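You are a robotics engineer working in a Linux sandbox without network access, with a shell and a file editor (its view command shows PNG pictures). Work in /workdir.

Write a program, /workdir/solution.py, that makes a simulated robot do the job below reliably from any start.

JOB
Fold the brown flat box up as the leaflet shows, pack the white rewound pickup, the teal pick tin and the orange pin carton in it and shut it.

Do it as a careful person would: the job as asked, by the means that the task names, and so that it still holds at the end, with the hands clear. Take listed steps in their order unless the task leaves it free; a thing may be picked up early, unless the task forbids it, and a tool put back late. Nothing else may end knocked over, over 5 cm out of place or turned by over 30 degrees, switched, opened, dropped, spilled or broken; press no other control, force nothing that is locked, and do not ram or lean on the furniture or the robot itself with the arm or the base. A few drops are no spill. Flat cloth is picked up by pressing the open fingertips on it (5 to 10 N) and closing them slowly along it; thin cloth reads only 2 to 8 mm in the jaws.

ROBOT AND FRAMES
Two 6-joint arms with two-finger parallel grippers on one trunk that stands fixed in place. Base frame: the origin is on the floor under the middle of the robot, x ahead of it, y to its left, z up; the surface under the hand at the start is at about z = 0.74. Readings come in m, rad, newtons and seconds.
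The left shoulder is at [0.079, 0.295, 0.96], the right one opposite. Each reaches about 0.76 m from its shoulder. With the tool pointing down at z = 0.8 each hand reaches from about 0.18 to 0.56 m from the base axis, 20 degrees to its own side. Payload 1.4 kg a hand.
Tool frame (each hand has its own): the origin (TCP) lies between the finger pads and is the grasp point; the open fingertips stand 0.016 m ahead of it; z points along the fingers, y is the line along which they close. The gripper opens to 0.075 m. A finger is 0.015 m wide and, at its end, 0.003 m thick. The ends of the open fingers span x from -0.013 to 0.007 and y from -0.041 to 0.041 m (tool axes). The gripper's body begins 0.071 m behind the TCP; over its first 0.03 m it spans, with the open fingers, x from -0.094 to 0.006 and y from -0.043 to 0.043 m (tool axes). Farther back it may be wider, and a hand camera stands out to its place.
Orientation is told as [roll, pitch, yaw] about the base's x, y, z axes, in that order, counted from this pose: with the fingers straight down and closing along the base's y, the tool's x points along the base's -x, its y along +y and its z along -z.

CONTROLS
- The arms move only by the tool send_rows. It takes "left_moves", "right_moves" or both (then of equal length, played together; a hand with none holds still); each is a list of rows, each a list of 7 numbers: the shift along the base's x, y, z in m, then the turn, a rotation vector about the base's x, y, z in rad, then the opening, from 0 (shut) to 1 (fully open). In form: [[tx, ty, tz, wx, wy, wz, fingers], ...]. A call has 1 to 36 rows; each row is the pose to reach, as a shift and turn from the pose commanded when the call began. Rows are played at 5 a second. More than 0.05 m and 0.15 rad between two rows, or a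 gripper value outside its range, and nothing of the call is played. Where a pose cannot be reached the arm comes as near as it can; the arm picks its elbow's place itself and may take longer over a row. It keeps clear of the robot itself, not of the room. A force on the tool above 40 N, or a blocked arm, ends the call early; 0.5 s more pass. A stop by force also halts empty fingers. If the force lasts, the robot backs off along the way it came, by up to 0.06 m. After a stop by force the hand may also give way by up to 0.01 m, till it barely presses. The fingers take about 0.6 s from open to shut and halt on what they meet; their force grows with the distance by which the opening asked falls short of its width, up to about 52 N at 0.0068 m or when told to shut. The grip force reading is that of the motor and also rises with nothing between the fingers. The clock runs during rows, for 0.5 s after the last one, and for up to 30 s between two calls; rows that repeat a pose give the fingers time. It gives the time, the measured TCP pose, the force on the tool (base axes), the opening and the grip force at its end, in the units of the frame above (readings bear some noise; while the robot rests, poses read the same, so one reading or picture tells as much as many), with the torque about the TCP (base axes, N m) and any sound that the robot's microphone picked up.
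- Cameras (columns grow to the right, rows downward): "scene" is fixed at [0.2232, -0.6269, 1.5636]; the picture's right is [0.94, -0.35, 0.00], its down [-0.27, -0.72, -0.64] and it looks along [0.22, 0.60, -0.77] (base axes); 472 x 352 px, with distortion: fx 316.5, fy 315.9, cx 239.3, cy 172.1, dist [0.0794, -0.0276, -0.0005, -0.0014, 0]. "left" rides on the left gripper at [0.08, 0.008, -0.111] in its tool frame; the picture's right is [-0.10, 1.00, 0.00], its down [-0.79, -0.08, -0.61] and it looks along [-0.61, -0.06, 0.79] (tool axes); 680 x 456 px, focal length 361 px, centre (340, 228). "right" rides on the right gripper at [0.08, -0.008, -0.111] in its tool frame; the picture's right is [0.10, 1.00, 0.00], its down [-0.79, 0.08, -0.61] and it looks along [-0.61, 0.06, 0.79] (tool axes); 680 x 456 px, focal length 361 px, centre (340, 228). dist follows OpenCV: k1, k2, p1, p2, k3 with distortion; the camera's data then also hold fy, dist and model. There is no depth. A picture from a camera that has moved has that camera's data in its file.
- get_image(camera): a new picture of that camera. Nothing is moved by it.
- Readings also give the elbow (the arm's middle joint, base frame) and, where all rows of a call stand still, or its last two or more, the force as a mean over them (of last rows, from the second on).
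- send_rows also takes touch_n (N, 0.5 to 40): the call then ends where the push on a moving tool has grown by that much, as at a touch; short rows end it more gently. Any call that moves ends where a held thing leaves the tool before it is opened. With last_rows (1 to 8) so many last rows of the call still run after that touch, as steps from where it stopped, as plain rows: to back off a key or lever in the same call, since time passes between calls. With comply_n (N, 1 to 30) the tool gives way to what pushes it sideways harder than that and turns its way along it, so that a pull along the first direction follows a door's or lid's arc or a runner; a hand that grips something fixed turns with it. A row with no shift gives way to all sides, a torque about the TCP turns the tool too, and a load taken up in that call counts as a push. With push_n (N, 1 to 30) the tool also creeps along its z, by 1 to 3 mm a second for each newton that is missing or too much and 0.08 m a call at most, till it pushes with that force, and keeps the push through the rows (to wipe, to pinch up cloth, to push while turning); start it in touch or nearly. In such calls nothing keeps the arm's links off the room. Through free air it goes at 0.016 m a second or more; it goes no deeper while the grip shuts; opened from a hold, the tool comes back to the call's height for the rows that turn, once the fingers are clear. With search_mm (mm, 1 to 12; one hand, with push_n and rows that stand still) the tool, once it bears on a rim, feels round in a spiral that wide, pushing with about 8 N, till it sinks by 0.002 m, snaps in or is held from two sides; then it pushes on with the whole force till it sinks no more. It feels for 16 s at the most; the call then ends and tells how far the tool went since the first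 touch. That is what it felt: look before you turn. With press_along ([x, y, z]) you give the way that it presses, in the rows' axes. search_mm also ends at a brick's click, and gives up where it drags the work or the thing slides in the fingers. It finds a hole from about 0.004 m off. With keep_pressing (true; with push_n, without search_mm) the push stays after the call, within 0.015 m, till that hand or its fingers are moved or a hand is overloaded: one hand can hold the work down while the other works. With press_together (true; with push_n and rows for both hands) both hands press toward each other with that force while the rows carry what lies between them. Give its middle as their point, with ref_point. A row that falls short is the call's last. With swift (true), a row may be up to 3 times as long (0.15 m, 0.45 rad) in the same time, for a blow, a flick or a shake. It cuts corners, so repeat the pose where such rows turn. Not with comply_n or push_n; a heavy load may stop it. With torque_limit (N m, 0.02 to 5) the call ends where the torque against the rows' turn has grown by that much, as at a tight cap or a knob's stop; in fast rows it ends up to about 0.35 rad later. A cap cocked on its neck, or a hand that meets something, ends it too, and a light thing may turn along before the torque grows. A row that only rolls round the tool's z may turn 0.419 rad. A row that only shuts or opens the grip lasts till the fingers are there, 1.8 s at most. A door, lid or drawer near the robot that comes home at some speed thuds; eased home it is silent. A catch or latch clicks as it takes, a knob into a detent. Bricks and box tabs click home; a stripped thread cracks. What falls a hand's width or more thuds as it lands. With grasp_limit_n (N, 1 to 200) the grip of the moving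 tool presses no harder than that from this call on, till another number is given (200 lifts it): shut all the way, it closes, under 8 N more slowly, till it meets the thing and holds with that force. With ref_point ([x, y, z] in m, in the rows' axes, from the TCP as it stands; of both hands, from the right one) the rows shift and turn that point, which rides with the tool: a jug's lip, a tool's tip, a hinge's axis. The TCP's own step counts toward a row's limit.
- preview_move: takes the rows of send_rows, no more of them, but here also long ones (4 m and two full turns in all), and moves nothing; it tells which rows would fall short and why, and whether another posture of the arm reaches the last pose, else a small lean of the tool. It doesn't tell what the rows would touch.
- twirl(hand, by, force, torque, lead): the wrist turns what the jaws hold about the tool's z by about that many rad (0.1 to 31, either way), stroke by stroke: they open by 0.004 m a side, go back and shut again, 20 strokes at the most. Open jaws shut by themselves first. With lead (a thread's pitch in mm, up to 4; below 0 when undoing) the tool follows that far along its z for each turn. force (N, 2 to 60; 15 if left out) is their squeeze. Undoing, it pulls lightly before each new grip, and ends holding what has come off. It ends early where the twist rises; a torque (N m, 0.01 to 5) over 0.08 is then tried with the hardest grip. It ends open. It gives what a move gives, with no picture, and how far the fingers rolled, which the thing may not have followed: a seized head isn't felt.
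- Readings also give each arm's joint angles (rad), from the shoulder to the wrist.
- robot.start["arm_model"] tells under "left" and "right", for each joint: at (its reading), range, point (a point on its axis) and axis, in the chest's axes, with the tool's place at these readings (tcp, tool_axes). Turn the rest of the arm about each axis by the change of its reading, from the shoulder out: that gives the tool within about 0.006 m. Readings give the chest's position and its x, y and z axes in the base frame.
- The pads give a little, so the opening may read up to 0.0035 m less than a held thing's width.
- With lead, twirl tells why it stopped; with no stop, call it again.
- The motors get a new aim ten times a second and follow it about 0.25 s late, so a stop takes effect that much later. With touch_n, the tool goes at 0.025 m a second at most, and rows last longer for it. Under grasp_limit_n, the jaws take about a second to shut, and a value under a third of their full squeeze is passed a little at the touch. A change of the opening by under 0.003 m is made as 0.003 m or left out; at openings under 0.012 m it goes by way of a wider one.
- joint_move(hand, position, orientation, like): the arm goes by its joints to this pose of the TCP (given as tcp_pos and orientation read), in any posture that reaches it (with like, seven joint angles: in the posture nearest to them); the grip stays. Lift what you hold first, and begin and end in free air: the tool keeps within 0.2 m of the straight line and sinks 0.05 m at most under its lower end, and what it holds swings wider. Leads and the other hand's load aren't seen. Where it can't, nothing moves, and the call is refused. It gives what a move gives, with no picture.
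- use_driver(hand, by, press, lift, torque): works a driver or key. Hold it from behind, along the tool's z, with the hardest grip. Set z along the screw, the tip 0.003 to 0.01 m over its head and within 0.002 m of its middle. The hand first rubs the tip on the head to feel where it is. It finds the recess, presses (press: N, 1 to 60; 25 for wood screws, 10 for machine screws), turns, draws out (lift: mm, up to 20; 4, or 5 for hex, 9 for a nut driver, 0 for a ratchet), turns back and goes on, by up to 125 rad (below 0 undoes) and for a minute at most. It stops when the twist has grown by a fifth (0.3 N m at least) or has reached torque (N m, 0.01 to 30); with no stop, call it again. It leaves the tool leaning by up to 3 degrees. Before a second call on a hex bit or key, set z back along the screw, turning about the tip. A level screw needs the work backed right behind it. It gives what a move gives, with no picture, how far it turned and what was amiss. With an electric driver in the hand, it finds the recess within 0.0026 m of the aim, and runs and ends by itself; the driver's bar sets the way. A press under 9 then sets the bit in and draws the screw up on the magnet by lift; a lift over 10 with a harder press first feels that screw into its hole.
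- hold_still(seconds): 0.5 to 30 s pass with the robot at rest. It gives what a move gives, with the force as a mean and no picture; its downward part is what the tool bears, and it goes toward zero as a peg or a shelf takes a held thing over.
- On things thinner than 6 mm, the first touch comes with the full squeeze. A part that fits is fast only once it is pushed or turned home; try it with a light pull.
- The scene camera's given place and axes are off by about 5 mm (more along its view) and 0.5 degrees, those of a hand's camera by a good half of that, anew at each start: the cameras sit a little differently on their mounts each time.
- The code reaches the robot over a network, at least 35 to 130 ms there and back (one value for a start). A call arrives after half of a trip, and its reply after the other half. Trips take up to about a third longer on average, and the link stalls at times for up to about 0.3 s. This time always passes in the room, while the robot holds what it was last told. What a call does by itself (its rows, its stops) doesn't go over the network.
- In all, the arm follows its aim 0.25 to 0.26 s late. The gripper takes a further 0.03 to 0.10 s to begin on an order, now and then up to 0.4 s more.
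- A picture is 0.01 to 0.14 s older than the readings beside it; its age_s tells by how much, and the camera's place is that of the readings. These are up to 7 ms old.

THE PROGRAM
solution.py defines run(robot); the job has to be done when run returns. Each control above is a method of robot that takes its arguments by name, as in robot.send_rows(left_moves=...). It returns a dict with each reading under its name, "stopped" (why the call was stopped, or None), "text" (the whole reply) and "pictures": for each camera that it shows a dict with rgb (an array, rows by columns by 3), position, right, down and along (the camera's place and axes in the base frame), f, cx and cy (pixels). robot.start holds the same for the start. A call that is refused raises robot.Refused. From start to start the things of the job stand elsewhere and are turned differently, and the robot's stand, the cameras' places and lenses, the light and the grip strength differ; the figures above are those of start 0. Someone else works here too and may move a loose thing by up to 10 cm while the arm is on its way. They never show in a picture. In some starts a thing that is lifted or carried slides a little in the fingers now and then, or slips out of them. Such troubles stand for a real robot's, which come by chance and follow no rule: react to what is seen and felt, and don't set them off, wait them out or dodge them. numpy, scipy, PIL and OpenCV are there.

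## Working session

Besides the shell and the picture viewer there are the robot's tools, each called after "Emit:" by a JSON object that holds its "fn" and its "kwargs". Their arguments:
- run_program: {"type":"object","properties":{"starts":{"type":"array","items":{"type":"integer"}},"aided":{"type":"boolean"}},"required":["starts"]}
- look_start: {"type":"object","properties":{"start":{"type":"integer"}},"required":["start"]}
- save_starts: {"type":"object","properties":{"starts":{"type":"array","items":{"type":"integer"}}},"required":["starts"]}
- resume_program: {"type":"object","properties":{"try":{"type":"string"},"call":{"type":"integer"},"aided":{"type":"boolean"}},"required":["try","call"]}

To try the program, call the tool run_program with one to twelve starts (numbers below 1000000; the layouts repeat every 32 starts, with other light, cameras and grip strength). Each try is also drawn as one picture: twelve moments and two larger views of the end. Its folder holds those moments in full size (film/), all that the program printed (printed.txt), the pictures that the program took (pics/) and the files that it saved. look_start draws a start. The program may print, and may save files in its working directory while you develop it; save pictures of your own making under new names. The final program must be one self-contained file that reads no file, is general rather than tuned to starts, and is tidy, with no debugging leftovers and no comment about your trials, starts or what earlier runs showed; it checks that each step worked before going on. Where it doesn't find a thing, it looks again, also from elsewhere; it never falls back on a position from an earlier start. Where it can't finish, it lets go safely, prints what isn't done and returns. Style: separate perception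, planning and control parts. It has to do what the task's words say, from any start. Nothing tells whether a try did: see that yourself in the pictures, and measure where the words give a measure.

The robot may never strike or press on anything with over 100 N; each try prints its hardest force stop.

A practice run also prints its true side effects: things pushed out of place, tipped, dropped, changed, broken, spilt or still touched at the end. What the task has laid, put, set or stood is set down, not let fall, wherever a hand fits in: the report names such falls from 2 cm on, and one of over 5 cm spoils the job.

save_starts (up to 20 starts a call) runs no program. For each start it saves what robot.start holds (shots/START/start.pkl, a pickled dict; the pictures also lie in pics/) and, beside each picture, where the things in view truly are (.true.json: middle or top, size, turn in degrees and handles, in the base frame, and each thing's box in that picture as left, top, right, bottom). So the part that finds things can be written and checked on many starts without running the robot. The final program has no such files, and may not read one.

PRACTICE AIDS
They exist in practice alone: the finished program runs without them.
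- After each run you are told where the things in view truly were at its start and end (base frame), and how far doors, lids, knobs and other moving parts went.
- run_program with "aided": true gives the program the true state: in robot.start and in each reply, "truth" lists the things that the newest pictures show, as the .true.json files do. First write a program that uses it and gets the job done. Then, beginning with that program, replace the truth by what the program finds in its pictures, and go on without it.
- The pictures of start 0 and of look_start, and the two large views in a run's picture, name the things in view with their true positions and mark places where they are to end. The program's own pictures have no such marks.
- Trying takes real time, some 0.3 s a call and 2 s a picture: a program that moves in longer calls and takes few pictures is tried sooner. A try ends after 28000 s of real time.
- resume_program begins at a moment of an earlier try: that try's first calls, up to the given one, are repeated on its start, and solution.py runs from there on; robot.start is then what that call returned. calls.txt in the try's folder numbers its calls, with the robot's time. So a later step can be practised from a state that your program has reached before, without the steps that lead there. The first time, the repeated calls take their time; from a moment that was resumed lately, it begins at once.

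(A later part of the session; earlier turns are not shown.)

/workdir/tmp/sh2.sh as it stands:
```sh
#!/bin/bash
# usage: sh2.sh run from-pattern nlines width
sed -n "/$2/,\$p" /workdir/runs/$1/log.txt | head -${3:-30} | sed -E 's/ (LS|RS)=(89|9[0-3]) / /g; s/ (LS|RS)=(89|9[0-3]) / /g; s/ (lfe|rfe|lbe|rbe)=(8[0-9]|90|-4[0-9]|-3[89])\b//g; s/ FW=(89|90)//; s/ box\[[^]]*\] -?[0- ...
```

```bash
cd /workdir && sed -n 401,730p dev/p4_run.py
```

```text
        self.ck("r130")  # DEV
        self.latch_front(hand, front)
        self.stand_by(hold.hand)
        self.angles.update(LATCHED)

    def latch_front(self, hand, front):
        """The jaws squeeze the tabs over their slots, then ease off while pressing down so that the tabs drop in."""
        rig, arm = self.rig, self.rig.arms[hand]
        rig.move(**{hand: [front.rolled(roll, 2, -2) for roll in steps(140, 160, 10)]})
        height, rig.heard = front.site.tip_of(arm)[2], []
        for _ in range(6):
            rig.move(**{hand: [front.astride(height + 2, 14), front.astride(height + 6, 0)]}, rest=4, grip=FULL_GRIP)
            heard = list(rig.heard); self.note("squeeze", hand); rig.heard = heard  # DEV
            for grip in (22, 15, 10) if arm.width < 10 * MM else ():
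                if rig.clicks < 2:
                    rig.move(**{hand: [front.astride(height, 0, 20)]}, rest=3, grip=grip)
                    heard = list(rig.heard); self.note(f"latch {grip}", hand); rig.heard = heard  # DEV
            if rig.clicks >= 2:
                break
        self.latched = rig.clicks >= 2
        rig.move(**{hand: [front.astride(height, 0), front.astride(height, 34), front.astride(height, 34), front.astride(70, 34)]},
                 grip=FULL_GRIP)
        self.note("front", hand)  # DEV
        if self.latched:
            rig.move(**{hand: [front.on_top(z) for z in (70, 70, 55, 45)] + [front.on_top(46, 22)]}, rest=2)
            self.note("seating", hand)  # DEV
            rig.move(**{hand: [front.on_top(46)]})
        rig.move(**{hand: [front.on_top(100)]})
        self.note("seated", hand)  # DEV

    def fold_back(self, hand):
        """Creases the back wall's foot and the lid's flap, while the other hand holds the front wall."""
        if self.angles.get("lid", 0) > 32:
            self.flatten_lid(hand)
        rig, holder, held = self.rig, OTHER[hand], self.sites("back", hand)[1]
        rig.move(**{holder: [clamp_way(held, holder, 100, 30), clamp_way(held, holder, 16, 30)]})
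        rig.move(**{holder: [clamp_way(held, holder, 16, 0)]}, rest=2)
        rig.move(**{holder: [clamp_way(held, holder, 16, 0, 8)]})
        if "back" in self.lacking(hand, "back"):
            self.raise_back(hand, Lid(Site(self.box), hand))
            self.inspect(hand, "back", self.doubts(hand, "back"))
        if "back" not in self.lacking(hand, "back"):
            self.crease_flap(hand, Lid(Site(self.box), hand))
        rig.move(**{holder: [clamp_way(held, holder, 16, width) for width in (0, 30, 30)] + [clamp_way(held, holder, 100, 30)]})
        self.stand_by(holder)

    def raise_back(self, hand, lid):
        rig, first = self.rig, self.angles.get("back", 0)
        rig.move(**{hand: [raised(lid.by_wing(first, 34), 80), lid.by_wing(first, 34)]})
        rig.move(**{hand: [lid.by_wing(first, 0)]}, rest=3, grip=14)
        self.note("wing held", hand)  # DEV
        rig.move(**{hand: [lid.by_wing(angle, 0, 3) for angle in steps(first + 6, 102, 6)]})
        self.note("up", hand)  # DEV
        rig.wait(SET_TIME)
        rig.move(**{hand: [lid.by_wing(angle, 0) for angle in steps(95, 62, 8)]})
        rig.move(**{hand: [lid.by_wing(62, 30), lid.by_wing(62, 30), lid.by_wing(62, 30, out=60)]}, grip=FULL_GRIP)
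        self.note("let go", hand)  # DEV
        self.angles.update(back=46, lid=22 * self.lid_creased)

    def crease_flap(self, hand, lid):
        rig, back, bend, peak = self.rig, self.angles["back"], self.angles.get("lid", 0), lid.FLAP_PEAK
        upright, rest = 90 - back - bend, 0.57 * peak
        rig.move(**{hand: [lid.by_flap(back, bend, upright + 20, 54, 70), lid.by_flap(back, bend, upright, 54, 45),
                           lid.by_flap(back, bend, upright, 54)]})
        rig.move(**{hand: [lid.by_flap(back, bend, upright, 0)]}, rest=3)
        self.note("pinched", hand)  # DEV
        rig.move(**{hand: [lid.by_flap(np.interp(angle, [upright, peak], [back, back - 10]), bend, angle, 0)
                           for angle in steps(upright + 10, peak, 10)]})
        self.note("peak", hand)  # DEV
        rig.wait(3)
        rig.move(**{hand: [lid.by_flap(back, bend, rest, width) for width in (0, 20, 20)] + [lid.by_flap(back, bend, rest, 20, 60)]})
        self.note("flap", hand)  # DEV
        self.angles.update(back=back - 4, flap=rest)

    # ---- Packing

    def plan_packing(self, name):
        others = {other: place for other, place in self.items.items() if other != name}
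        packing = Packing(Layout(self.chains, self.table, others), self.box, self.angles, name, self.items[name], self.packed)
        plan = packing.plan()
        if plan is None:
            raise Blocked("no hand can take it from where it lies")
        return packing, *plan

    def pack(self, name):
        """Sets an item down in the box. One that has fallen in is taken up again for that, if a hand fits."""
        for attempt in range(ATTEMPTS):
            try:
                if attempt:
                    self.find(name)
                self.ck(f"{name}_{attempt}")  # DEV
                self.pick_and_put(name)
            except Blocked as trouble:
                print(f"{name}: {trouble}")
                if not over_floor(self.box, self.items[name][:3, 3]):
                    self.arrange(self.stages, berth=(attempt + 1) * 25 * MM)
            except Setback as trouble:
                print(f"{name}: {trouble}")
                self.note("setback", *HANDS)  # DEV
                self.withdraw()
                continue
            print("  in box", name, (inverse(self.box) @ self.items[name])[:2, 3] / MM)  # DEV
            if out_of_the_way(name, inverse(self.box) @ self.items[name]):
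                self.packed[name] = inverse(self.box) @ self.items.pop(name)
                return
        raise GiveUp(f"the {name} can't be packed")

    def pick_and_put(self, name):
        rig = self.rig
        packing, hand, width, pick, put, route = self.plan_packing(name)
        self.park(OTHER[hand])
        self.stand_by(hand)
        view = raised(backed_off(Way(pick), 95), 15).pose
        rig.fly({hand: Way(within_reach(self.chains[hand], view, parked(hand).pose), OPENING)}, rest=1)
        before = self.items[name]
        if not self.spot(name, [rig.look(hand)]) or np.linalg.norm((self.items[name] - before)[:2, 3]) > 25 * MM:
            raise Setback("it isn't where it was")
        print(name, hand, (self.items[name] - before)[:2, 3] / MM)  # DEV
        packing, hand, width, pick, put, route = self.plan_packing(name)
        arm, wide = rig.arms[hand], min(width + packing.pick_play, OPENING)
        rig.move(**{hand: [raised(Way(pick, wide), 70), raised(Way(pick, wide), 20)]})
        rig.move(**{hand: [Way(pick, wide)]}, step=0.008, rest=1)
        rig.move(**{hand: [Way(pick, 0.0)]}, rest=4, grip=18)
        self.note("picked", hand)  # DEV
        if not -5 * MM < arm.width - width < 3 * MM:
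            raise Setback("the jaws didn't shut on it as they should")
        try:
            rig.move(**{hand: [Way(tool, 0.0) for tool in route]}, retries=0, rest=1)
            self.note("over", hand)  # DEV
            rig.move(**{hand: [raised(Way(put, 0.0), 12)]}, step=0.015, retries=0)
        except Setback:
            self.put_back(hand, name, pick, route)
            raise
        rig.move(**{hand: [Way(put, 0.0, -2 * Z)]}, step=0.006, retries=0, rest=1)
        self.note("put", hand)  # DEV
        loose = Way(put, arm.width + packing.PUT_PLAY + 2 * MM)
        rig.move(**{hand: [loose, loose, loose, raised(loose, 25), raised(loose, 90)]}, step=0.02)
        self.items[name] = packing.slot
        if not self.spot(name, [self.inspect(hand, "side")]):
            self.find(name)
        self.note("packed", hand)  # DEV

    def put_back(self, hand, name, pick, route):
        """Sets an item that is still in the jaws down where it was. One that has slipped out is looked for below them."""
        rig, arm = self.rig, self.rig.arms[hand]
        rig.wait(1)
        if arm.width < 10 * MM:
            self.items[name] = on_table(*apply(arm.tool, TIP)[:2], 0.0)
            return
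        rig.settle(hand)
        passed = min(range(len(route)), key=lambda index: np.linalg.norm((route[index] - arm.tool)[:2, 3]))
        rig.move(**{hand: [Way(tool, 0.0) for tool in (*route[passed::-1], pick)]}, step=0.015, retries=0, strict=False)

    # ---- Shutting

    def hold_corner(self, hand):
        """The other hand presses on the box's front corner."""
        corner = Hold(self.sites("shut", hand)[1], OTHER[hand], "shut")
        self.rig.move(**{corner.hand: corner.set_down()})
        self.note("held", corner.hand)  # DEV
        if not corner.bears(self.rig.arms[corner.hand]):
            raise Setback("the holding fingers missed the box's corner")
        return corner

    def shut(self, hand):
        rig, lid, corner = self.rig, Lid(Site(self.box), hand), self.hold_corner(hand)
        back, bend, flap = self.angles["back"], self.angles["lid"], min(self.angles["flap"], 70)
        start = lid.pushed_over(back, bend, flap, gap=14)
        upright = min(bend + (90 - back) * (0.25 if bend < 10 else 0.55), 56)
        self.lid_creased = True
        rig.move(**{hand: [backed_off(start, 70), start]})
        rig.move(**{hand: [lid.pushed_over(angle, np.interp(angle, [back, 90], [bend, upright]), flap,
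                                           np.interp(angle, [back, 90], [0, 2.3])) for angle in steps(back, 90, 7)],
                    corner.hand: [corner.down(), corner.down(), corner.down((0, 2))]})
        self.note("upright", hand, corner.hand)  # DEV
        rig.move(**{hand: [lid.pushed_over(90, angle, flap, 2.3) for angle in steps(upright, 56, 6)],
                    corner.hand: [corner.down((0, 2))] * 3 + [corner.down()]}, rest=1)
        self.note("over", hand, corner.hand)  # DEV
        self.ck("over")  # DEV
        if not corner.bears(rig.arms[corner.hand]):
            raise Setback("the holding fingers slid off the box's corner")
        self.tuck(hand, lid, corner)
        self.stand_by(corner.hand)
        self.angles.update(back=88, lid=94, flap=86)

    def flatten_lid(self, hand):
        """Takes the crease out of a lid that has sprung open again, since it would close before the back wall is up."""
        rig, lid, corner = self.rig, Lid(Site(self.box), hand), self.hold_corner(hand)
        back, bend, flap = self.angles["back"], self.angles["lid"], self.angles["flap"]
        start = lid.pushed_back(back, bend, flap, gap=14)
        rig.move(**{hand: [backed_off(start, 60), start]
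                    + [lid.pushed_back(back * share, bend * share, flap, 2) for share in steps(1, 0, 0.1)]
                    + [lid.pushed_back(0, 0, flap, 6)]})
        self.note("flat", hand)  # DEV
        rig.wait(SET_TIME)
        back_up = [lid.pushed_back(angle, angle, flap, gap=angle / 2) for angle in steps(0, 18, 6)]
        rig.move(**{hand: back_up + [backed_off(back_up[-1], 70)]})
        rig.move(**{corner.hand: corner.lift_off(10, 50)})
        self.stand_by(corner.hand)
        self.note("let go", hand)  # DEV
        self.angles.update(back=8, lid=10)
        self.inspect(hand, "back")

    def dip_flap(self, hand, lid, angle, spot):
        """Bends the flap in with one fingertip till it is over the inside, and lowers it there. Gives the push that holds it.

        A fingertip too near the crease lets the flap come down on the front wall; one past its end catches it and jams.
        """
        rig, arm = self.rig, self.rig.arms[hand]
        rest, lever = min(self.angles["flap"], 70), 34.0
        for _ in range(4):
            inward = 1.5
            bending = [lid.tucking(spot, angle, flap, np.interp(flap, [rest, 118], [-1.4, inward]), lever)
                       for flap in steps(rest - 4, 118, 7)]
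            rig.move(**{hand: bending}, step=0.01, grip=20)
            for lid_angle in (angle, angle, 64, 68, 72):
                self.note(f"bent {lid.lag(arm).round(1)} {inward:.1f}", hand)  # DEV
                inward = np.clip(inward + 0.25 * lid.lag(arm)[1], 0, 4)
                rig.move(**{hand: [lid.tucking(spot, lid_angle, 118, inward, np.interp(lid_angle, [60, 72], [lever, 28]))]})
                if lid.lag(arm)[2] < -6:
                    break
            else:
                return inward
            self.note(f"blocked {lid.lag(arm).round(1)} {inward:.1f}", hand)  # DEV
            lever += -6 if lid_angle < 70 else 4
            rig.move(**{hand: bending[::-1]}, step=0.01)
        raise Setback("the flap doesn't go into the box")

    def tuck(self, hand, lid, corner):
        """Gets the flap into the box, draws the front finger out from behind it and presses the lid."""
        rig, arm = self.rig, self.rig.arms[hand]
        angle, spot = lid.touched(arm)
        inward = min(self.dip_flap(hand, lid, angle, spot), 1.5)
        self.note(f"dipped {lid.lag(arm).round(1)}", hand)  # DEV
        rig.move(**{hand: [lid.tucking(spot, 73, 118, inward)]})
        rig.move(**{corner.hand: corner.lift_off(10, 50)})
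        rig.move(**{hand: [lid.tucking(spot, 76, 118, inward)]})
        self.note(f"low {lid.lag(arm).round(1)}", hand)  # DEV
        width = arm.grip * OPENING / MM
        rig.move(**{hand: [lid.pressed(spot, lid_angle, tilt, width + wider, (0, -4))
                           for lid_angle, tilt, wider in ((77, 18, 5), (79, 10, 11), (82, 3, 17))]}, step=0.01, swing=0.06)
        self.note("peeled", hand)  # DEV
        rig.move(**{hand: [lid.pressed(spot, 86, -3, 62, (0, -4)), lid.pressed(spot, 90, -7, 62, (0, -10))]}, step=0.01)
        self.note("pressed", hand)  # DEV
        rig.wait(SET_TIME + 1)
        rest = lid.pressed(spot, 90, -7, 62)
        rig.move(**{hand: [rest, raised(rest, 12), raised(rest, 70)]}, step=0.01)
        self.note("shut", hand)  # DEV

    # ---- The whole job

    def begin(self):
        self.survey()
        first = self.own(self.layout.first_hand(self.box))
        self.stages = [(("side",), (first,)), (("side",), (OTHER[first],)),
                       *[(("front ear", "back ear"), (hand,)) for hand in HANDS], (("catch",), HANDS), (("roll",), HANDS),
                       *[(("wing",), (hand,)) for hand in HANDS], (("back",), HANDS), (("shut",), HANDS)]

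    def next_stage(self):
        """Does the first stage that is left and looks whether it worked; if not, it stays first.

        Where either hand may do it, the other one takes over after three tries.
        """
        stage = (first, *_), ends = self.stages[0]
        step, tried, hand = "ears" if first == "front ear" else first, self.tried[stage], None
        if len(tried) >= ATTEMPTS:
            raise GiveUp(f"the step '{step}' fails")
        if len(tried) >= 3:
            ends = (min(ends, key=tried.count),)
        try:
            for name in Packing.PLACES if step == "shut" else ():
                if name not in self.packed:
                    self.pack(name)
            hand = self.approach(step, ends, in_doubt=bool(tried))
            if not tried or self.lacking(hand, step):
                if self.undone_before(step):
                    self.stages.insert(0, ((self.undone_before(step),), HANDS))
                    return
                print(step, hand, len(tried))  # DEV
                self.ck(f"{step}{len(self.stages)}_{len(tried)}")  # DEV
                self.ACTIONS[step](self, hand)
                self.inspect(hand, step, self.doubts(hand, step))
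            if self.lacking(hand, step):
                print(f"{step}: not yet as it should be: {', '.join(self.lacking(hand, step))}")
            else:
                self.stages.pop(0)
        except Setback as trouble:
            print(f"{step}: {trouble}")
            self.note("setback", *HANDS)  # DEV
            self.withdraw()
        tried.append(hand)

    def undone_before(self, step):
        """The earlier step that a failed try at this one has undone, if any."""
        front, back, lid = (self.angles.get(name, 0) for name in ("front", "back", "lid"))
        if step == "roll" and front < 28:
            return "catch"
        if step == "shut" and back < 75 and (back < 26 or lid > 32):
            return "back"
        return None

    ACTIONS = {"side": lambda job, hand: job.fold_flap(hand, "side"), "ears": turn_ears, "catch": lift_front,
               "roll": roll_front, "wing": lambda job, hand: job.fold_flap(hand, "wing"), "back": fold_back, "shut": shut}

    def left_to_do(self):
        steps = [steps[0] for steps, _ in self.stages] if self.box is not None else ["all"]
        return ", ".join(steps + [f"pack the {name}" for name in ITEMS if name not in self.packed])

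    def finish(self):
        """Takes the hands clear of everything."""
        if self.box is not None:
            self.withdraw()
        self.rig.move(**{hand: [parked(hand)] for hand in HANDS}, step=0.04, strict=False)


def run(robot):
    job = Job(robot)
    try:
        job.begin()
        while job.stages:
            job.next_stage()
        print("The box is folded, packed and shut.")
    except (GiveUp, Setback, robot.Refused) as trouble:
        print(f"Giving up: {trouble}. Not done: {job.left_to_do()}.")
    job.finish()
```

```bash
cd /workdir && sed -n 303,442p dev/p3_job.py
```

```text
    """The jaws across the finished front wall, near the hand's own end of it."""
    side = SIDE_OF[hand]
    return site.way((side * 62, -53.2, height), side * 90, (side * 28, 0), (0, 0, -down_force), width)


def carrying_way(site, hand, height, width):
    """The jaws across the standing side that is at the hand's own end of the box."""
    return site.way((SIDE_OF[hand] * 96.5, 8, height), width=width)


def lifting_way(site, hand, height, width=0.0, cant=0.0):
    """The same for a box that lies the wrong way round, canted by as much as the crease gives under its weight."""
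    return site.way((-SIDE_OF[hand] * 96.5, 8, height), 180, (-SIDE_OF[hand] * cant, 0), width=width)


def facing(box):
    """The box's pose, turned half round if its lid points toward the robot. Floor and sides are alike in both."""
    return box if box[0, 1] > 0 else box @ pose(rotation=turn(np.pi * Z))


def ready_way(box, hand):
    """Beside the box and well above it, from where the hand can go to any step."""
    return Site(facing(box)).way((SIDE_OF[hand] * 190, -20, 125), 0, (SIDE_OF[hand] * 15, -8))


def folded(name, point, **angles):
    """Where a point of the flat blank goes when the given folds are made."""
    return apply(panel_frames({key: angle * DEG for key, angle in angles.items()})[name], np.array(point) * MM) / MM


def backed_off(way, distance):
    return Way(way.pose @ pose(-distance * MM * Z), way.width, way.effort)


class Lid:
    """The back wall with the lid and its flap."""

    FLAP_PEAK = 126.0

    def __init__(self, site, hand):
        self.site, self.side = site, SIDE_OF[hand]

    def by_wing(self, angle, width, lift=0.0, out=0.0):
        """The jaws across a standing wing, which pivots in them while it is carried round the back wall's foot."""
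        c, s = cos_sin(angle)
        return backed_off(self.site.way(folded("lid", (self.side * 88, 165, 17), back=angle), 0, (-self.side * 8, 0),
                                        (0, -lift * s, lift * c), width, tilt=20 + 0.4 * angle), out)

    def by_flap(self, back, lid, flap, width, out=0.0):
        """The jaws on the flap's faces, coming in aslant from the hand's side."""
        tip = folded("flap", (self.side * 42, 211, 1.5), back=back, lid=lid, flap=flap)
        return backed_off(self.site.way(tip, self.side * 90, (self.side * 40, 0), width=width,
                                        tilt=back + lid + flap - 90), out)

    def rear_finger(self, tip, tilt, width, effort=(0.0, 0.0, 0.0)):
        return self.site.way((self.side * 12, *tip[1:]), self.side * 90, (self.side * 22, 0), effort, width,
                             -self.side * width / 2, tilt)

    def pushed_over(self, back, lid, flap, push=0.0, gap=0.0):
        """The rear finger behind the lid, with the flap between the open jaws."""
        slope = back + lid
        tilt = np.interp(slope, [45, 80, 115, 148], [22, 10, 10, -8])
        ridge, end = (folded(name, (0, y, 0), back=back, lid=lid, flap=flap) for name, y in (("lid", 202.6), ("flap", 238.2)))
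        behind = np.array([0, *cos_sin(tilt)])
        tip = ridge - np.interp(slope, [100, 145], [16, 42]) * np.array([0, *cos_sin(max(slope, 90 + tilt))])
        tip += (max((end - tip) @ behind, 0.0) + gap) * behind
        c, s = cos_sin(slope)
        bite = np.interp(slope, [50, 80], [2.0, 0.0]) * (gap == 0)
        return self.rear_finger(tip, tilt, 75, np.array([0, -push * s, push * c]) - bite * behind)

    def pushed_back(self, back, lid, flap, push=0.0, gap=0.0):
        """The shut fingers in front of the lid: on the flap's end while that overhangs, then at its foot."""
        foot, end = (folded(name, (0, y, 3), back=back, lid=lid, flap=flap) for name, y in (("lid", 190), ("flap", 238.2)))
        ahead, (c, s) = -np.array([0, *cos_sin(18)]), cos_sin(back + lid)
        _, y, z = foot + (max((end - foot) @ ahead, 0.0) + gap) * ahead
        return self.site.way((self.side * 30, y, z), self.side * 90, (self.side * 22, 0), (0, push * s, -push * c), tilt=32)

    def touched(self, arm):
        """The lid's angle and the spot on it, judged by the rear fingertip that rests there."""
        _, y, z = self.site.tip_of(arm, -self.side * arm.width / MM / 2) - folded("lid", (0, 99.8, 1.5), back=UPRIGHT)
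        radius = np.hypot(y, z)
        return np.arctan2(z, y) / DEG + 1.5 / radius / DEG - UPRIGHT, 99.8 + radius

    def pressed(self, spot, lid, tilt, width, effort=(0.0, 0.0)):
        """The rear fingertip on a spot of the lid."""
        return self.rear_finger(folded("lid", (0, spot, 0), back=UPRIGHT, lid=lid), tilt, width, (0, *effort))

    def tucking(self, spot, lid, flap, inward, lever=28.0):
        """The rear fingertip holds the lid down while the front one pushes the flap in, so far from its crease."""
        _, behind, above = (folded("flap", (0, 202.6 + lever, 0), back=UPRIGHT, lid=lid, flap=flap)
                            - folded("lid", (0, spot, 0), back=UPRIGHT, lid=lid))
        return self.pressed(spot, lid, -np.arctan2(above, -behind) / DEG, min(np.hypot(behind, above), OPENING / MM),
                            (inward, -1.5))

    def lag(self, arm):
        """The way from the fingertips to their aim."""
        return (apply(arm.aim, TIP) - apply(arm.tool, TIP)) @ self.site.box[:3, :3] / MM


def key_ways(step, site, hand):
    """The waypoints that bound what the working hand does in a step."""
    if step.endswith(" edge"):
        flap = Flap(site, hand, step.split()[0])
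        return [flap.sliding(11, -2, 0, 9), flap.sliding(0, 0, flap.PRESS, 9), flap.caught((3.5 - flap.depth, -1.5), 45)]
    if step in Flap.KINDS:
        flap = Flap(site, hand, step)
        return [flap.sliding(11, 25), flap.way(-flap.depth - 10, 4, 28), flap.on_face(130), flap.on_face(flap.peak, 14)]
    if step == "front ear":
        return ([ear_way(site, hand, "front first", angle) for angle in (-54, -20, 20, 66)]
                + [ear_way(site, hand, "front second", angle) for angle in (4, 14, 24, 40, 54, 90, 148)])
    if step == "back ear":
        return [ear_way(site, hand, "back", angle) for angle in (-50, 0, 60, 100, 143)]
    front, lid = Front(site, hand), Lid(site, hand)
    if step == "catch":
        return [front.sliding(11, -2, 0, 9), front.sliding(11, 60), front.sliding(0, 0, front.PRESS, 3),
                front.caught(14, 0), front.caught(45, 0), front.caught(86, 0)]
    if step == "roll":
        return [front.pushed_up(33), front.pushed_up(60), front.rolled(50, 0), front.astride(20, 0, 20),
                front.on_top(46, 22)]
    if step == "back":
        return [lid.by_wing(0, 34), lid.by_wing(50, 0), lid.by_wing(102, 0), lid.by_flap(44, 0, 66, 54, 70),
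                lid.by_flap(44, 0, 46, 54), lid.by_flap(34, 0, Lid.FLAP_PEAK, 0)]
    if step == "shut":
        return [lid.pushed_over(41, 0, 68, gap=14), lid.pushed_over(90, 12, 68), lid.pushed_over(90, 56, 68),
                lid.tucking(162, 56, 118, 0, 34), lid.tucking(162, 76, 118, 0), lid.pressed(165, 90, -7, 62)]
    return [carrying_way(site, hand, 22, 0)]


def holding_ways(step, site, hand):
    return [clamp_way(site, hand, 16, 0)] if step == "back" else [Hold(site, hand, step).down()]


class Role:
    """What one hand has to reach in a step, and the extra leans with which the step still works."""

    HOLDING = [(out, lean) for out in (0, 5) for lean in (0, -8, 8, -16, 14, -24)]
    EASES = {  # step: leans outward and toward the lid, perhaps with a shift, and how much they bother
        "side": ([(0, lean) for lean in (0, -8, 8, -16, 16, -24, 24, -32)], 0.5),
        "side edge": ([(0, lean) for lean in (0, -8, -16, -24, -32)], 0.4),
        "wing": ([(0, lean) for lean in (0, -7, 8, -13, 16)], 0.5),
```

```bash
cd /workdir && cat dev/p2_ctl.py
```

```text
from p1_vis import *  # DEV
# ============================================================================
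# Control
# ============================================================================

OPENING = 75 * MM
TIP = np.array([1.5, 0, 16]) * MM
LET_GO, OUT_OF_REACH = "left the tool", "out of reach"


class GiveUp(Exception):
    """The job can't go on."""


class Setback(Exception):
    """A step went wrong in a way that may be put right."""


class Blocked(Exception):
    """No way to take an item is clear."""


class Arm:
    """One arm: what it was told, what it reads, and how its true pose differs from that."""

    FLEX = np.array([0.0, 0.0007, 0.0042, 0.017, 0.008, 0.0])
    STIFFNESS = np.array([300.0, 200.0, 200.0, 17.0, 13.3, 11.5])
    FRICTION = np.array([1.0, 1.0, 0.8, 0.07, 0.03, 0.05])

    def __init__(self, start, hand):
        self.hand = hand
        self.chain = Chain(start, hand)
        self.offsets = np.zeros(6)
        self.mount = np.zeros(6)
        self.grip = min(1.0, start[hand + "_width"] / OPENING)
        self.update(start)
        self.told = self.read
        self.aim, self.effort = self.read, np.zeros(3)
        self.adrift = False

    def update(self, reply):
        orientation = Rotation.from_euler("xyz", reply[self.hand + "_orientation"]).as_matrix()
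        self.read = pose(reply[self.hand + "_tcp_pos"], orientation @ TOOL_DOWN)
        self.joints = self.chain.solve(self.read, np.array(reply[self.hand + "_joint angles"])[Chain.JOINTS])[0]
        self.width = reply[self.hand + "_width"]
        self.force = np.array(reply[self.hand + "_force"])

    def bend(self, joints, offsets=None):
        """By how much the true joint angles exceed the read ones."""
        tool, points, axes = self.chain.links(joints)
        centres = np.array([(points[1] + points[2]) / 2, 0.375 * points[2] + 0.625 * points[3],
                            apply(tool, [-0.04, 0, -0.13])])
        weights = np.array([(14, 16, 12), (14, 16, 12), (0, 16, 12), (0, 0, 12), (0, 0, 12), (0, 0, 12)])
        torques = -np.cross(axes, weights @ centres - weights.sum(1)[:, None] * points)[:, 2]
        return (self.offsets if offsets is None else offsets) + self.FLEX * torques

    def true_tool(self, joints, offsets=None):
        return self.chain.forward(joints + self.bend(joints, offsets))

    def true_camera(self, shot, offsets=None, mount=None):
        on_tool = inverse(self.chain.forward(shot.joints)) @ shot.told
        return nudged(self.true_tool(shot.joints, offsets) @ on_tool, self.mount if mount is None else mount)

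    @property
    def tool(self):
        """Where the tool truly is."""
        return self.true_tool(self.joints)

    @property
    def way(self):
        """The waypoint that it was last given."""
        return Way(self.aim, self.grip * OPENING, self.effort)

    def rest_here(self, adrift=False):
        self.told, self.aim, self.effort, self.adrift = self.read, self.tool, np.zeros(3), adrift

    def levers(self, joints):
        """The torque in each joint for a force at the fingertips."""
        tool, points, axes = self.chain.links(joints)
        return np.cross(axes, apply(tool, TIP) - points)

    @property
    def push(self):
        """The force with which the fingertips push, judged by how far the joints trail their aims."""
        torques = (self.chain.solve(self.told, self.joints)[0] - self.joints) * self.STIFFNESS
        return np.linalg.lstsq(self.levers(self.joints) / self.FRICTION[:, None], torques / self.FRICTION, None)[0]

    def order_for(self, goal, effort, joints):
        """The pose to tell so that the tool pushes with an effort at a true pose.

        Also gives the joint angles there, and by how much the arm falls short of it.
        """
        bend = self.bend(joints)
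        true, miss = self.chain.solve(goal, joints + bend)
        joints = true - self.bend(true - bend)
        told = joints + self.levers(joints) @ effort / self.STIFFNESS
        order = self.chain.forward(told)
        shift = self.chain.way_off_chest(order)
        return pose(shift) @ order, joints, miss + max(0.0, -self.chain.margin(told)) * 0.2 + np.linalg.norm(shift)

    def adopt(self, offsets, mount):
        """Takes on calibrated joint offsets and a camera mount."""
        self.offsets, self.mount = offsets, mount
        self.aim = self.true_tool(self.chain.solve(self.told, self.joints)[0])
        near = self.chain.solve(hand_pose((0.25, 0.55 * self.chain.points[0, 1], TABLE_Z)), self.joints)[0]
        self.chain.drift = apply(self.true_tool(near), -0.08 * Z) - apply(self.chain.forward(near), -0.08 * Z)


class Rig:
    """The two arms and the cameras."""

    def __init__(self, robot):
        self.robot = robot
        self.arms = {hand: Arm(robot.start, hand) for hand in HANDS}
        self.reply = robot.start
        self.heard = []

    def take(self, reply):
        self.reply = reply
        for arm in self.arms.values():
            arm.update(reply)
        self.heard += [line for line in reply["text"].splitlines() if "sound" in line or "click" in line]

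    @property
    def clicks(self):
        return "".join(self.heard).count("click")

    def shot_of(self, camera, picture):
        if camera not in self.arms:
            return Shot(picture)
        shot = Shot(picture, camera, self.arms[camera].joints)
        shot.camera = self.arms[camera].true_camera(shot)
        shot.hide_gripper(self.arms[camera].read, self.arms[camera].width)
        return shot

    def look(self, camera):
        return self.shot_of(camera, self.robot.get_image(camera=camera)["pictures"][camera])

    def wait(self, seconds=0.5):
        self.take(self.robot.hold_still(seconds=seconds))

    def move(self, step=0.03, swing=0.12, rest=0, grip=None, retries=3, strict=True, **paths):
        """Takes the hands through lists of waypoints, in step with each other, with a limit on the grip (N).

        Card that slides out of the jaws stops a call too; the move then goes on, up to so many retries.
        Any other stop, or a pose out of reach, is a setback if the move is strict.
        """
        now = {hand: self.arms[hand].way for hand in paths}
        pushing = {hand: [arm.way] for hand, arm in self.arms.items() if arm.effort.any()}
        rows = {hand: [] for hand in paths}
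        for index in range(max(map(len, paths.values()))):
            goals = {hand: path[index].after(now[hand]) if index < len(path) else now[hand]
                     for hand, path in paths.items()}
            count = max(now[hand].rows_to(goals[hand], step, swing) for hand in paths)
            for hand in paths:
                rows[hand] += [now[hand].toward(goals[hand], k / count) for k in range(1, count + 1)]
            now = goals
        rows = {hand: ways + ways[-1:] * rest for hand, ways in rows.items()}
        orders = {hand: self.orders(hand, ways, strict) for hand, ways in rows.items()}
        for first in range(0, len(next(iter(orders.values()))), 36):
            stopped, row = self.send({hand: order[first:first + 36] for hand, order in orders.items()}, grip)
            if stopped and LET_GO in stopped and retries:
                print("   resumed", first + row)  # DEV
                left_over = {hand: ways[first + row:] for hand, ways in rows.items()}
                return self.move(step, swing, 0, grip, retries - 1, strict, **{**pushing, **left_over})
            if stopped and strict:
                raise Setback(stopped)
            if stopped:
                return

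    def fly(self, goals, **options):
        """Takes each hand to one waypoint through free air."""
        paths = {hand: unwinding(self.arms[hand].chain, self.arms[hand].aim, goal) for hand, goal in goals.items()}
        self.move(**paths, step=0.04, **options)
        self.settle(*goals)

    def orders(self, hand, ways, strict):
        arm, joints, result = self.arms[hand], self.arms[hand].joints, []
        for way in ways:
            order, joints, miss = arm.order_for(way.pose, way.effort, joints)
            if miss > way.leeway and strict:
                raise Setback(f"the {hand} hand is {OUT_OF_REACH} at {np.round(way.pose[:3, 3], 3)}")
            result.append((order, way))
        return result

    def send(self, orders, grip):
        """Plays rows. Gives why they were cut short, or None, and the last row that was begun."""
        arguments = {"grasp_limit_n": grip} if grip else {}
        for hand, order in orders.items():
            told = self.arms[hand].told
            arguments[hand + "_moves"] = [[*map(float, goal[:3, 3] - told[:3, 3]),
                                           *map(float, turn_vector(goal[:3, :3] @ told[:3, :3].T)),
                                           float(np.clip(way.width / OPENING, 0, 1))] for goal, way in order]
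        self.take(self.robot.send_rows(**arguments))
        short = [line for line in self.reply["text"].splitlines() if OUT_OF_REACH in line]
        stopped = self.reply["stopped"] or "".join(short) or None
        named = re.search(r"row (\d+)", stopped or "")
        for hand, order in orders.items():
            arm = self.arms[hand]
            row = min(int(named[1]), len(order)) - 1 if named else len(order) - 1
            arm.told, way = order[row]
            arm.aim, arm.grip, arm.effort = way.pose, way.width / OPENING, way.effort
        for hand in HANDS if self.reply["stopped"] else orders if short else ():
            self.arms[hand].rest_here(adrift=True)
        return stopped, row

    def settle(self, *hands):
        """After a stop an arm's commanded pose is known only roughly. In free air it gets a new one: the pose that it has."""
        for hand, arm in self.arms.items():
            if arm.adrift and hand in hands:
                self.take(self.robot.joint_move(hand=hand, position=list(self.reply[hand + "_tcp_pos"]),
                                                orientation=list(self.reply[hand + "_orientation"]),
                                                like=list(self.reply[hand + "_joint angles"])))
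                arm.rest_here()


class Way:
    """A waypoint: the tool's true pose, its opening and the force that it pushes with. None keeps a value."""

    def __init__(self, pose=None, width=None, effort=(0.0, 0.0, 0.0)):
        self.pose, self.width, self.effort = pose, width, np.array(effort, float)

    @property
    def leeway(self):
        """By how much the hand may fall short of it: more in the air above the box than at work."""
        return 30 * MM if apply(self.pose, TIP)[2] > TABLE_Z + 0.065 and not self.effort.any() else 8 * MM

    def after(self, last):
        return Way(last.pose if self.pose is None else self.pose, last.width if self.width is None else self.width,
                   self.effort)

    def toward(self, goal, share):
        return Way(blend(self.pose, goal.pose, share), self.width + share * (goal.width - self.width),
                   self.effort + share * (goal.effort - self.effort))

    def strained(self):
        """About the pose that the soft arm has to be told for this."""
        wrist = apply(self.pose, (-0.044, 0, -0.2))
        swing = np.cross(apply(self.pose, TIP) - wrist, self.effort) / 14
        return pose(self.effort * [1.2, 1.2, 0.6] * MM) @ about(wrist, swing) @ self.pose

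    def rows_to(self, goal, step, swing):
        force = np.linalg.norm(goal.effort - self.effort)
        shift = np.linalg.norm(goal.pose[:3, 3] - self.pose[:3, 3])
        angle = np.linalg.norm(turn_vector(goal.pose[:3, :3] @ self.pose[:3, :3].T))
        return int(np.ceil(max(1, shift / step + force / 15, force / 4, angle / swing + force / 8,
                               abs(goal.width - self.width) / (0.35 * OPENING)) - 1e-3))


def hand_pose(tip, yaw=0.0, lean=(0.0, 0.0), finger=0.0):
    """The tool's pose with a fingertip at a point.

    The hand is turned by yaw, and then its top leans over by the vector lean (rad) about that fingertip.
    finger is the tip's place along the closing line.
    """
    rotation = turn(np.cross(Z, [*lean, 0.0])) @ turn(yaw * Z) @ TOOL_DOWN
    return pose(np.asarray(tip) - rotation @ (TIP + finger * Y), rotation)


def unwinding(chain, start, goal):
    """The way to a waypoint, on which the wrist doesn't turn through the end of its range."""
    def roll(tool):
        outward = tool[:2, 3] - chain.points[0, :2]
        return wrap(yaw_of(tool) + np.pi - np.arctan2(outward[1], outward[0]))

    change = roll(goal.pose) - roll(start)
    halfway = pose((start + goal.pose)[:3, 3] / 2 + 0.02 * Z, turn((yaw_of(start) + np.pi + change / 2) * Z) @ TOOL_DOWN)
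    return [Way(halfway, goal.width), goal] if abs(change) > 2.4 else [goal]


def calibrate(rig, fits):
    """Fits both arms' joint offsets and camera mounts to views of the blank and of the open fingers.

    Gives the blank's pose, or None if the views are too few or disagree, as when it was moved in between.
    """
    mounts = []
    for hand, arm in rig.arms.items():
        shots = [fit.shot for fit in fits if fit.shot.hand == hand]
        if len(shots) < 4:
            return None
        mounts.append(MountFit(shots, inverse(arm.chain.forward(shots[0].joints)) @ shots[0].told, OPENING))
    print("mounts", [round(float(m.share), 2) for m in mounts])  # DEV
    guess = fits[0].box
    start = np.array([*guess[:2, 3], yaw_of(guess)])
    spread = np.r_[[0.015, 0.015, 0.03, 0.06, 0.06, 0.06], MountFit.SPREAD]
    slack = np.diag(np.r_[[0.003] * 3, [0.0007] * 3] ** 2)
    weights = [np.linalg.cholesky(np.linalg.inv(np.linalg.inv(fit.information) + slack)).T for fit in fits]

    def split(x):
        return dict(zip(HANDS, x[:24].reshape(2, 12) * spread)), on_table(*(start + 0.02 * x[24:]))

    def residuals(x):
        errors, box = split(x)
        result = [np.r_[error[:6] / spread[:6], 0.7 * mount.weight @ (error[6:] - mount.change)]
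                  for error, mount in zip(errors.values(), mounts)]
        for fit, weight in zip(fits, weights):
            error = errors[fit.shot.hand]
            seen = rig.arms[fit.shot.hand].true_camera(fit.shot, error[:6], error[6:]) @ fit.view
            gap = inverse(box) @ seen
            result.append(weight @ np.r_[turn_vector(gap[:3, :3]), gap[:3, 3]])
        return np.concatenate(result)

    first = np.concatenate([np.r_[np.zeros(6), mount.change] / spread for mount in mounts] + [np.zeros(3)])
    solution = least_squares(residuals, first, loss="soft_l1", f_scale=2.0, max_nfev=20)
    errors, box = split(solution.x)
    print("misfits", np.abs(solution.fun[24:]).reshape(-1, 6).max(1))  # DEV
    if np.abs(solution.fun[24:]).max() > 8:
        return None
    for hand, error in errors.items():
        rig.arms[hand].adopt(error[:6], error[6:])
    return box
```

```bash
cd /workdir && tmp/sh2.sh 089_start52 '^ears' 28 190; echo ------; tmp/sh2.sh 089_start40 '^ears' 16 190
```

```text
ears left 0
  eases front ear [([0.0,0.0,0.0],np.float64(10.9)),([0.0,0.0,0.0],np.float64(0.0))]
[70] 208s front first: lfe=53 |l [-67.2,-79.2,14.5] P[3.5,1.8,-5.8] w0
ears: left hand out of reach,approached as far as the arm can: row 23 (row 23: the arm would meet the robot's body; short by 0.009 m and 0.0 rad)
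[72] 215s setback: lfe=15 |l [-101.5,-88.3,23.8] P[0.0,0.0,0.0] w0 |r [55.6,136.1,-4.1] P[2.6,0.0,-8.3] w0
  [81] fit ears l n214 s0.98 d[-0.6,0.5,-0.3] 0.1 LS?=90/92 lfe?=14/15 lbe?=-36/-39
ears left 1
  eases front ear [([0.0,0.0,0.0],np.float64(10.4)),([0.0,0.0,0.0],np.float64(0.0))]
ears: left hand out of reach,approached as far as the arm can: row 22 (row 22: the arm would meet the robot's body; short by 0.012 m and 0.0 rad)
[83] 249s setback: lfe=15 |l [-101.1,-88.6,25.0] P[0.0,0.0,0.0] w0 |r [56.1,137.1,-3.8] P[2.0,0.0,-9.0] w0
  [92] fit ears l n214 s0.98 d[-0.1,-0.1,-0.4] 0.0 LS?=91/92 lfe?=14/15 lbe?=-37/-39
ears left 2
  eases front ear [([0.0,0.0,0.0],np.float64(10.7)),([0.0,0.0,0.0],np.float64(0.0))]
ears: left hand out of reach,approached as far as the arm can: row 22 (row 22: the arm would meet the robot's body; short by 0.012 m and 0.0 rad)
[94] 284s setback: lfe=14 |l [-100.8,-89.7,25.0] P[0.0,0.0,0.0] w0 |r [58.0,137.3,-4.0] P[2.9,-1.2,-6.6] w0
  [103] fit ears l n213 s0.98 d[0.2,-0.1,-0.0] -0.0 LS?=90/92 lfe?=14/15 lbe?=-35/-39
ears left 3
  eases front ear [([0.0,0.0,0.0],np.float64(10.7)),([0.0,0.0,0.0],np.float64(0.0))]
ears: left hand out of reach,approached as far as the arm can: row 22 (row 22: the arm would meet the robot's body; short by 0.012 m and 0.0 rad)
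[105] 318s setback: lfe=14 |l [-100.2,-90.4,24.7] P[0.0,0.0,0.0] w0 |r [56.6,137.2,-4.2] P[1.6,0.1,-9.1] w0
  [114] fit ears l n215 s0.98 d[-0.1,-0.2,-0.5] -0.1 LS?=90/91 lfe?=14/15 lbe?=-37/-39
ears left 4
  eases front ear [([0.0,0.0,0.0],np.float64(10.8)),([0.0,0.0,0.0],np.float64(0.0))]
ears: left hand out of reach,approached as far as the arm can: row 22 (row 22: the arm would meet the robot's body; short by 0.012 m and 0.0 rad)
[116] 352s setback: lfe=14 |l [-102.2,-90.7,26.6] P[0.0,0.0,0.0] w0 |r [56.8,136.4,-4.0] P[1.7,0.7,-10.0] w0
  [125] fit ears l n211 s0.98 d[0.2,0.1,-0.3] 0.0 LS?=90/91 lfe?=14/15 lbe?=-36/-39
ears left 5
  eases front ear [([0.0,0.0,0.0],np.float64(10.7)),([0.0,0.0,0.0],np.float64(0.0))]
------
ears left 0
  eases front ear [([0.0,16.0,0.0],np.float64(33.3)),([0.0,0.0,0.0],np.float64(0.0))]
[82] 245s front first: lfe=50 flap=1 rw=1 |l [-67.1,-80.3,13.9] P[0.5,1.0,-0.6] w0
ears: the left hand is out of reach at [0.2 0.2 0.8]
[83] 247s setback: lfe=11 flap=1 rw=1 |l [-95.5,-93.9,62.2] P[-1.3,0.2,2.9] w0 |r [57.2,136.7,-2.2] P[2.1,0.0,-8.1] w0
carry left [300.   29.5] -100.0
  [91] fit side l n195 s0.82 d[3.8,-2.4,1.3] 1.5/11
[93] 272s gripped: lfe=11 |l [-95.1,9.9,21.7] P[0.3,-0.2,-2.2] w2
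[94] 274s drawn: lfe=11 BW=1 box[301,31,743] -99 t1 |l [-99.7,14.2,23.6] P[0.3,0.4,-1.3] w2
  [99] fit ears l n183 s0.85 d[3.5,-5.3,3.2] 0.1 LS?=90/90 lfe?=12/11 lbe?=-41/-41
ears left 1
  eases front ear [([0.0,16.0,0.0],np.float64(37.4)),([0.0,0.0,0.0],np.float64(0.0))]
[101] 298s front first: lfe=52 flap=1 rw=1 |l [-66.3,-80.3,13.2] P[-3.1,0.3,6.0] w0
ears: the left hand is out of reach at [0.2 0.1 0.8]
[102] 301s setback: lfe=14 flap=1 rw=1 |l [-94.9,-92.1,61.7] P[-1.1,0.1,2.1] w0 |r [57.8,136.6,-2.1] P[2.4,-0.3,-7.4] w0
carry left [300.  34.] -100.0
```

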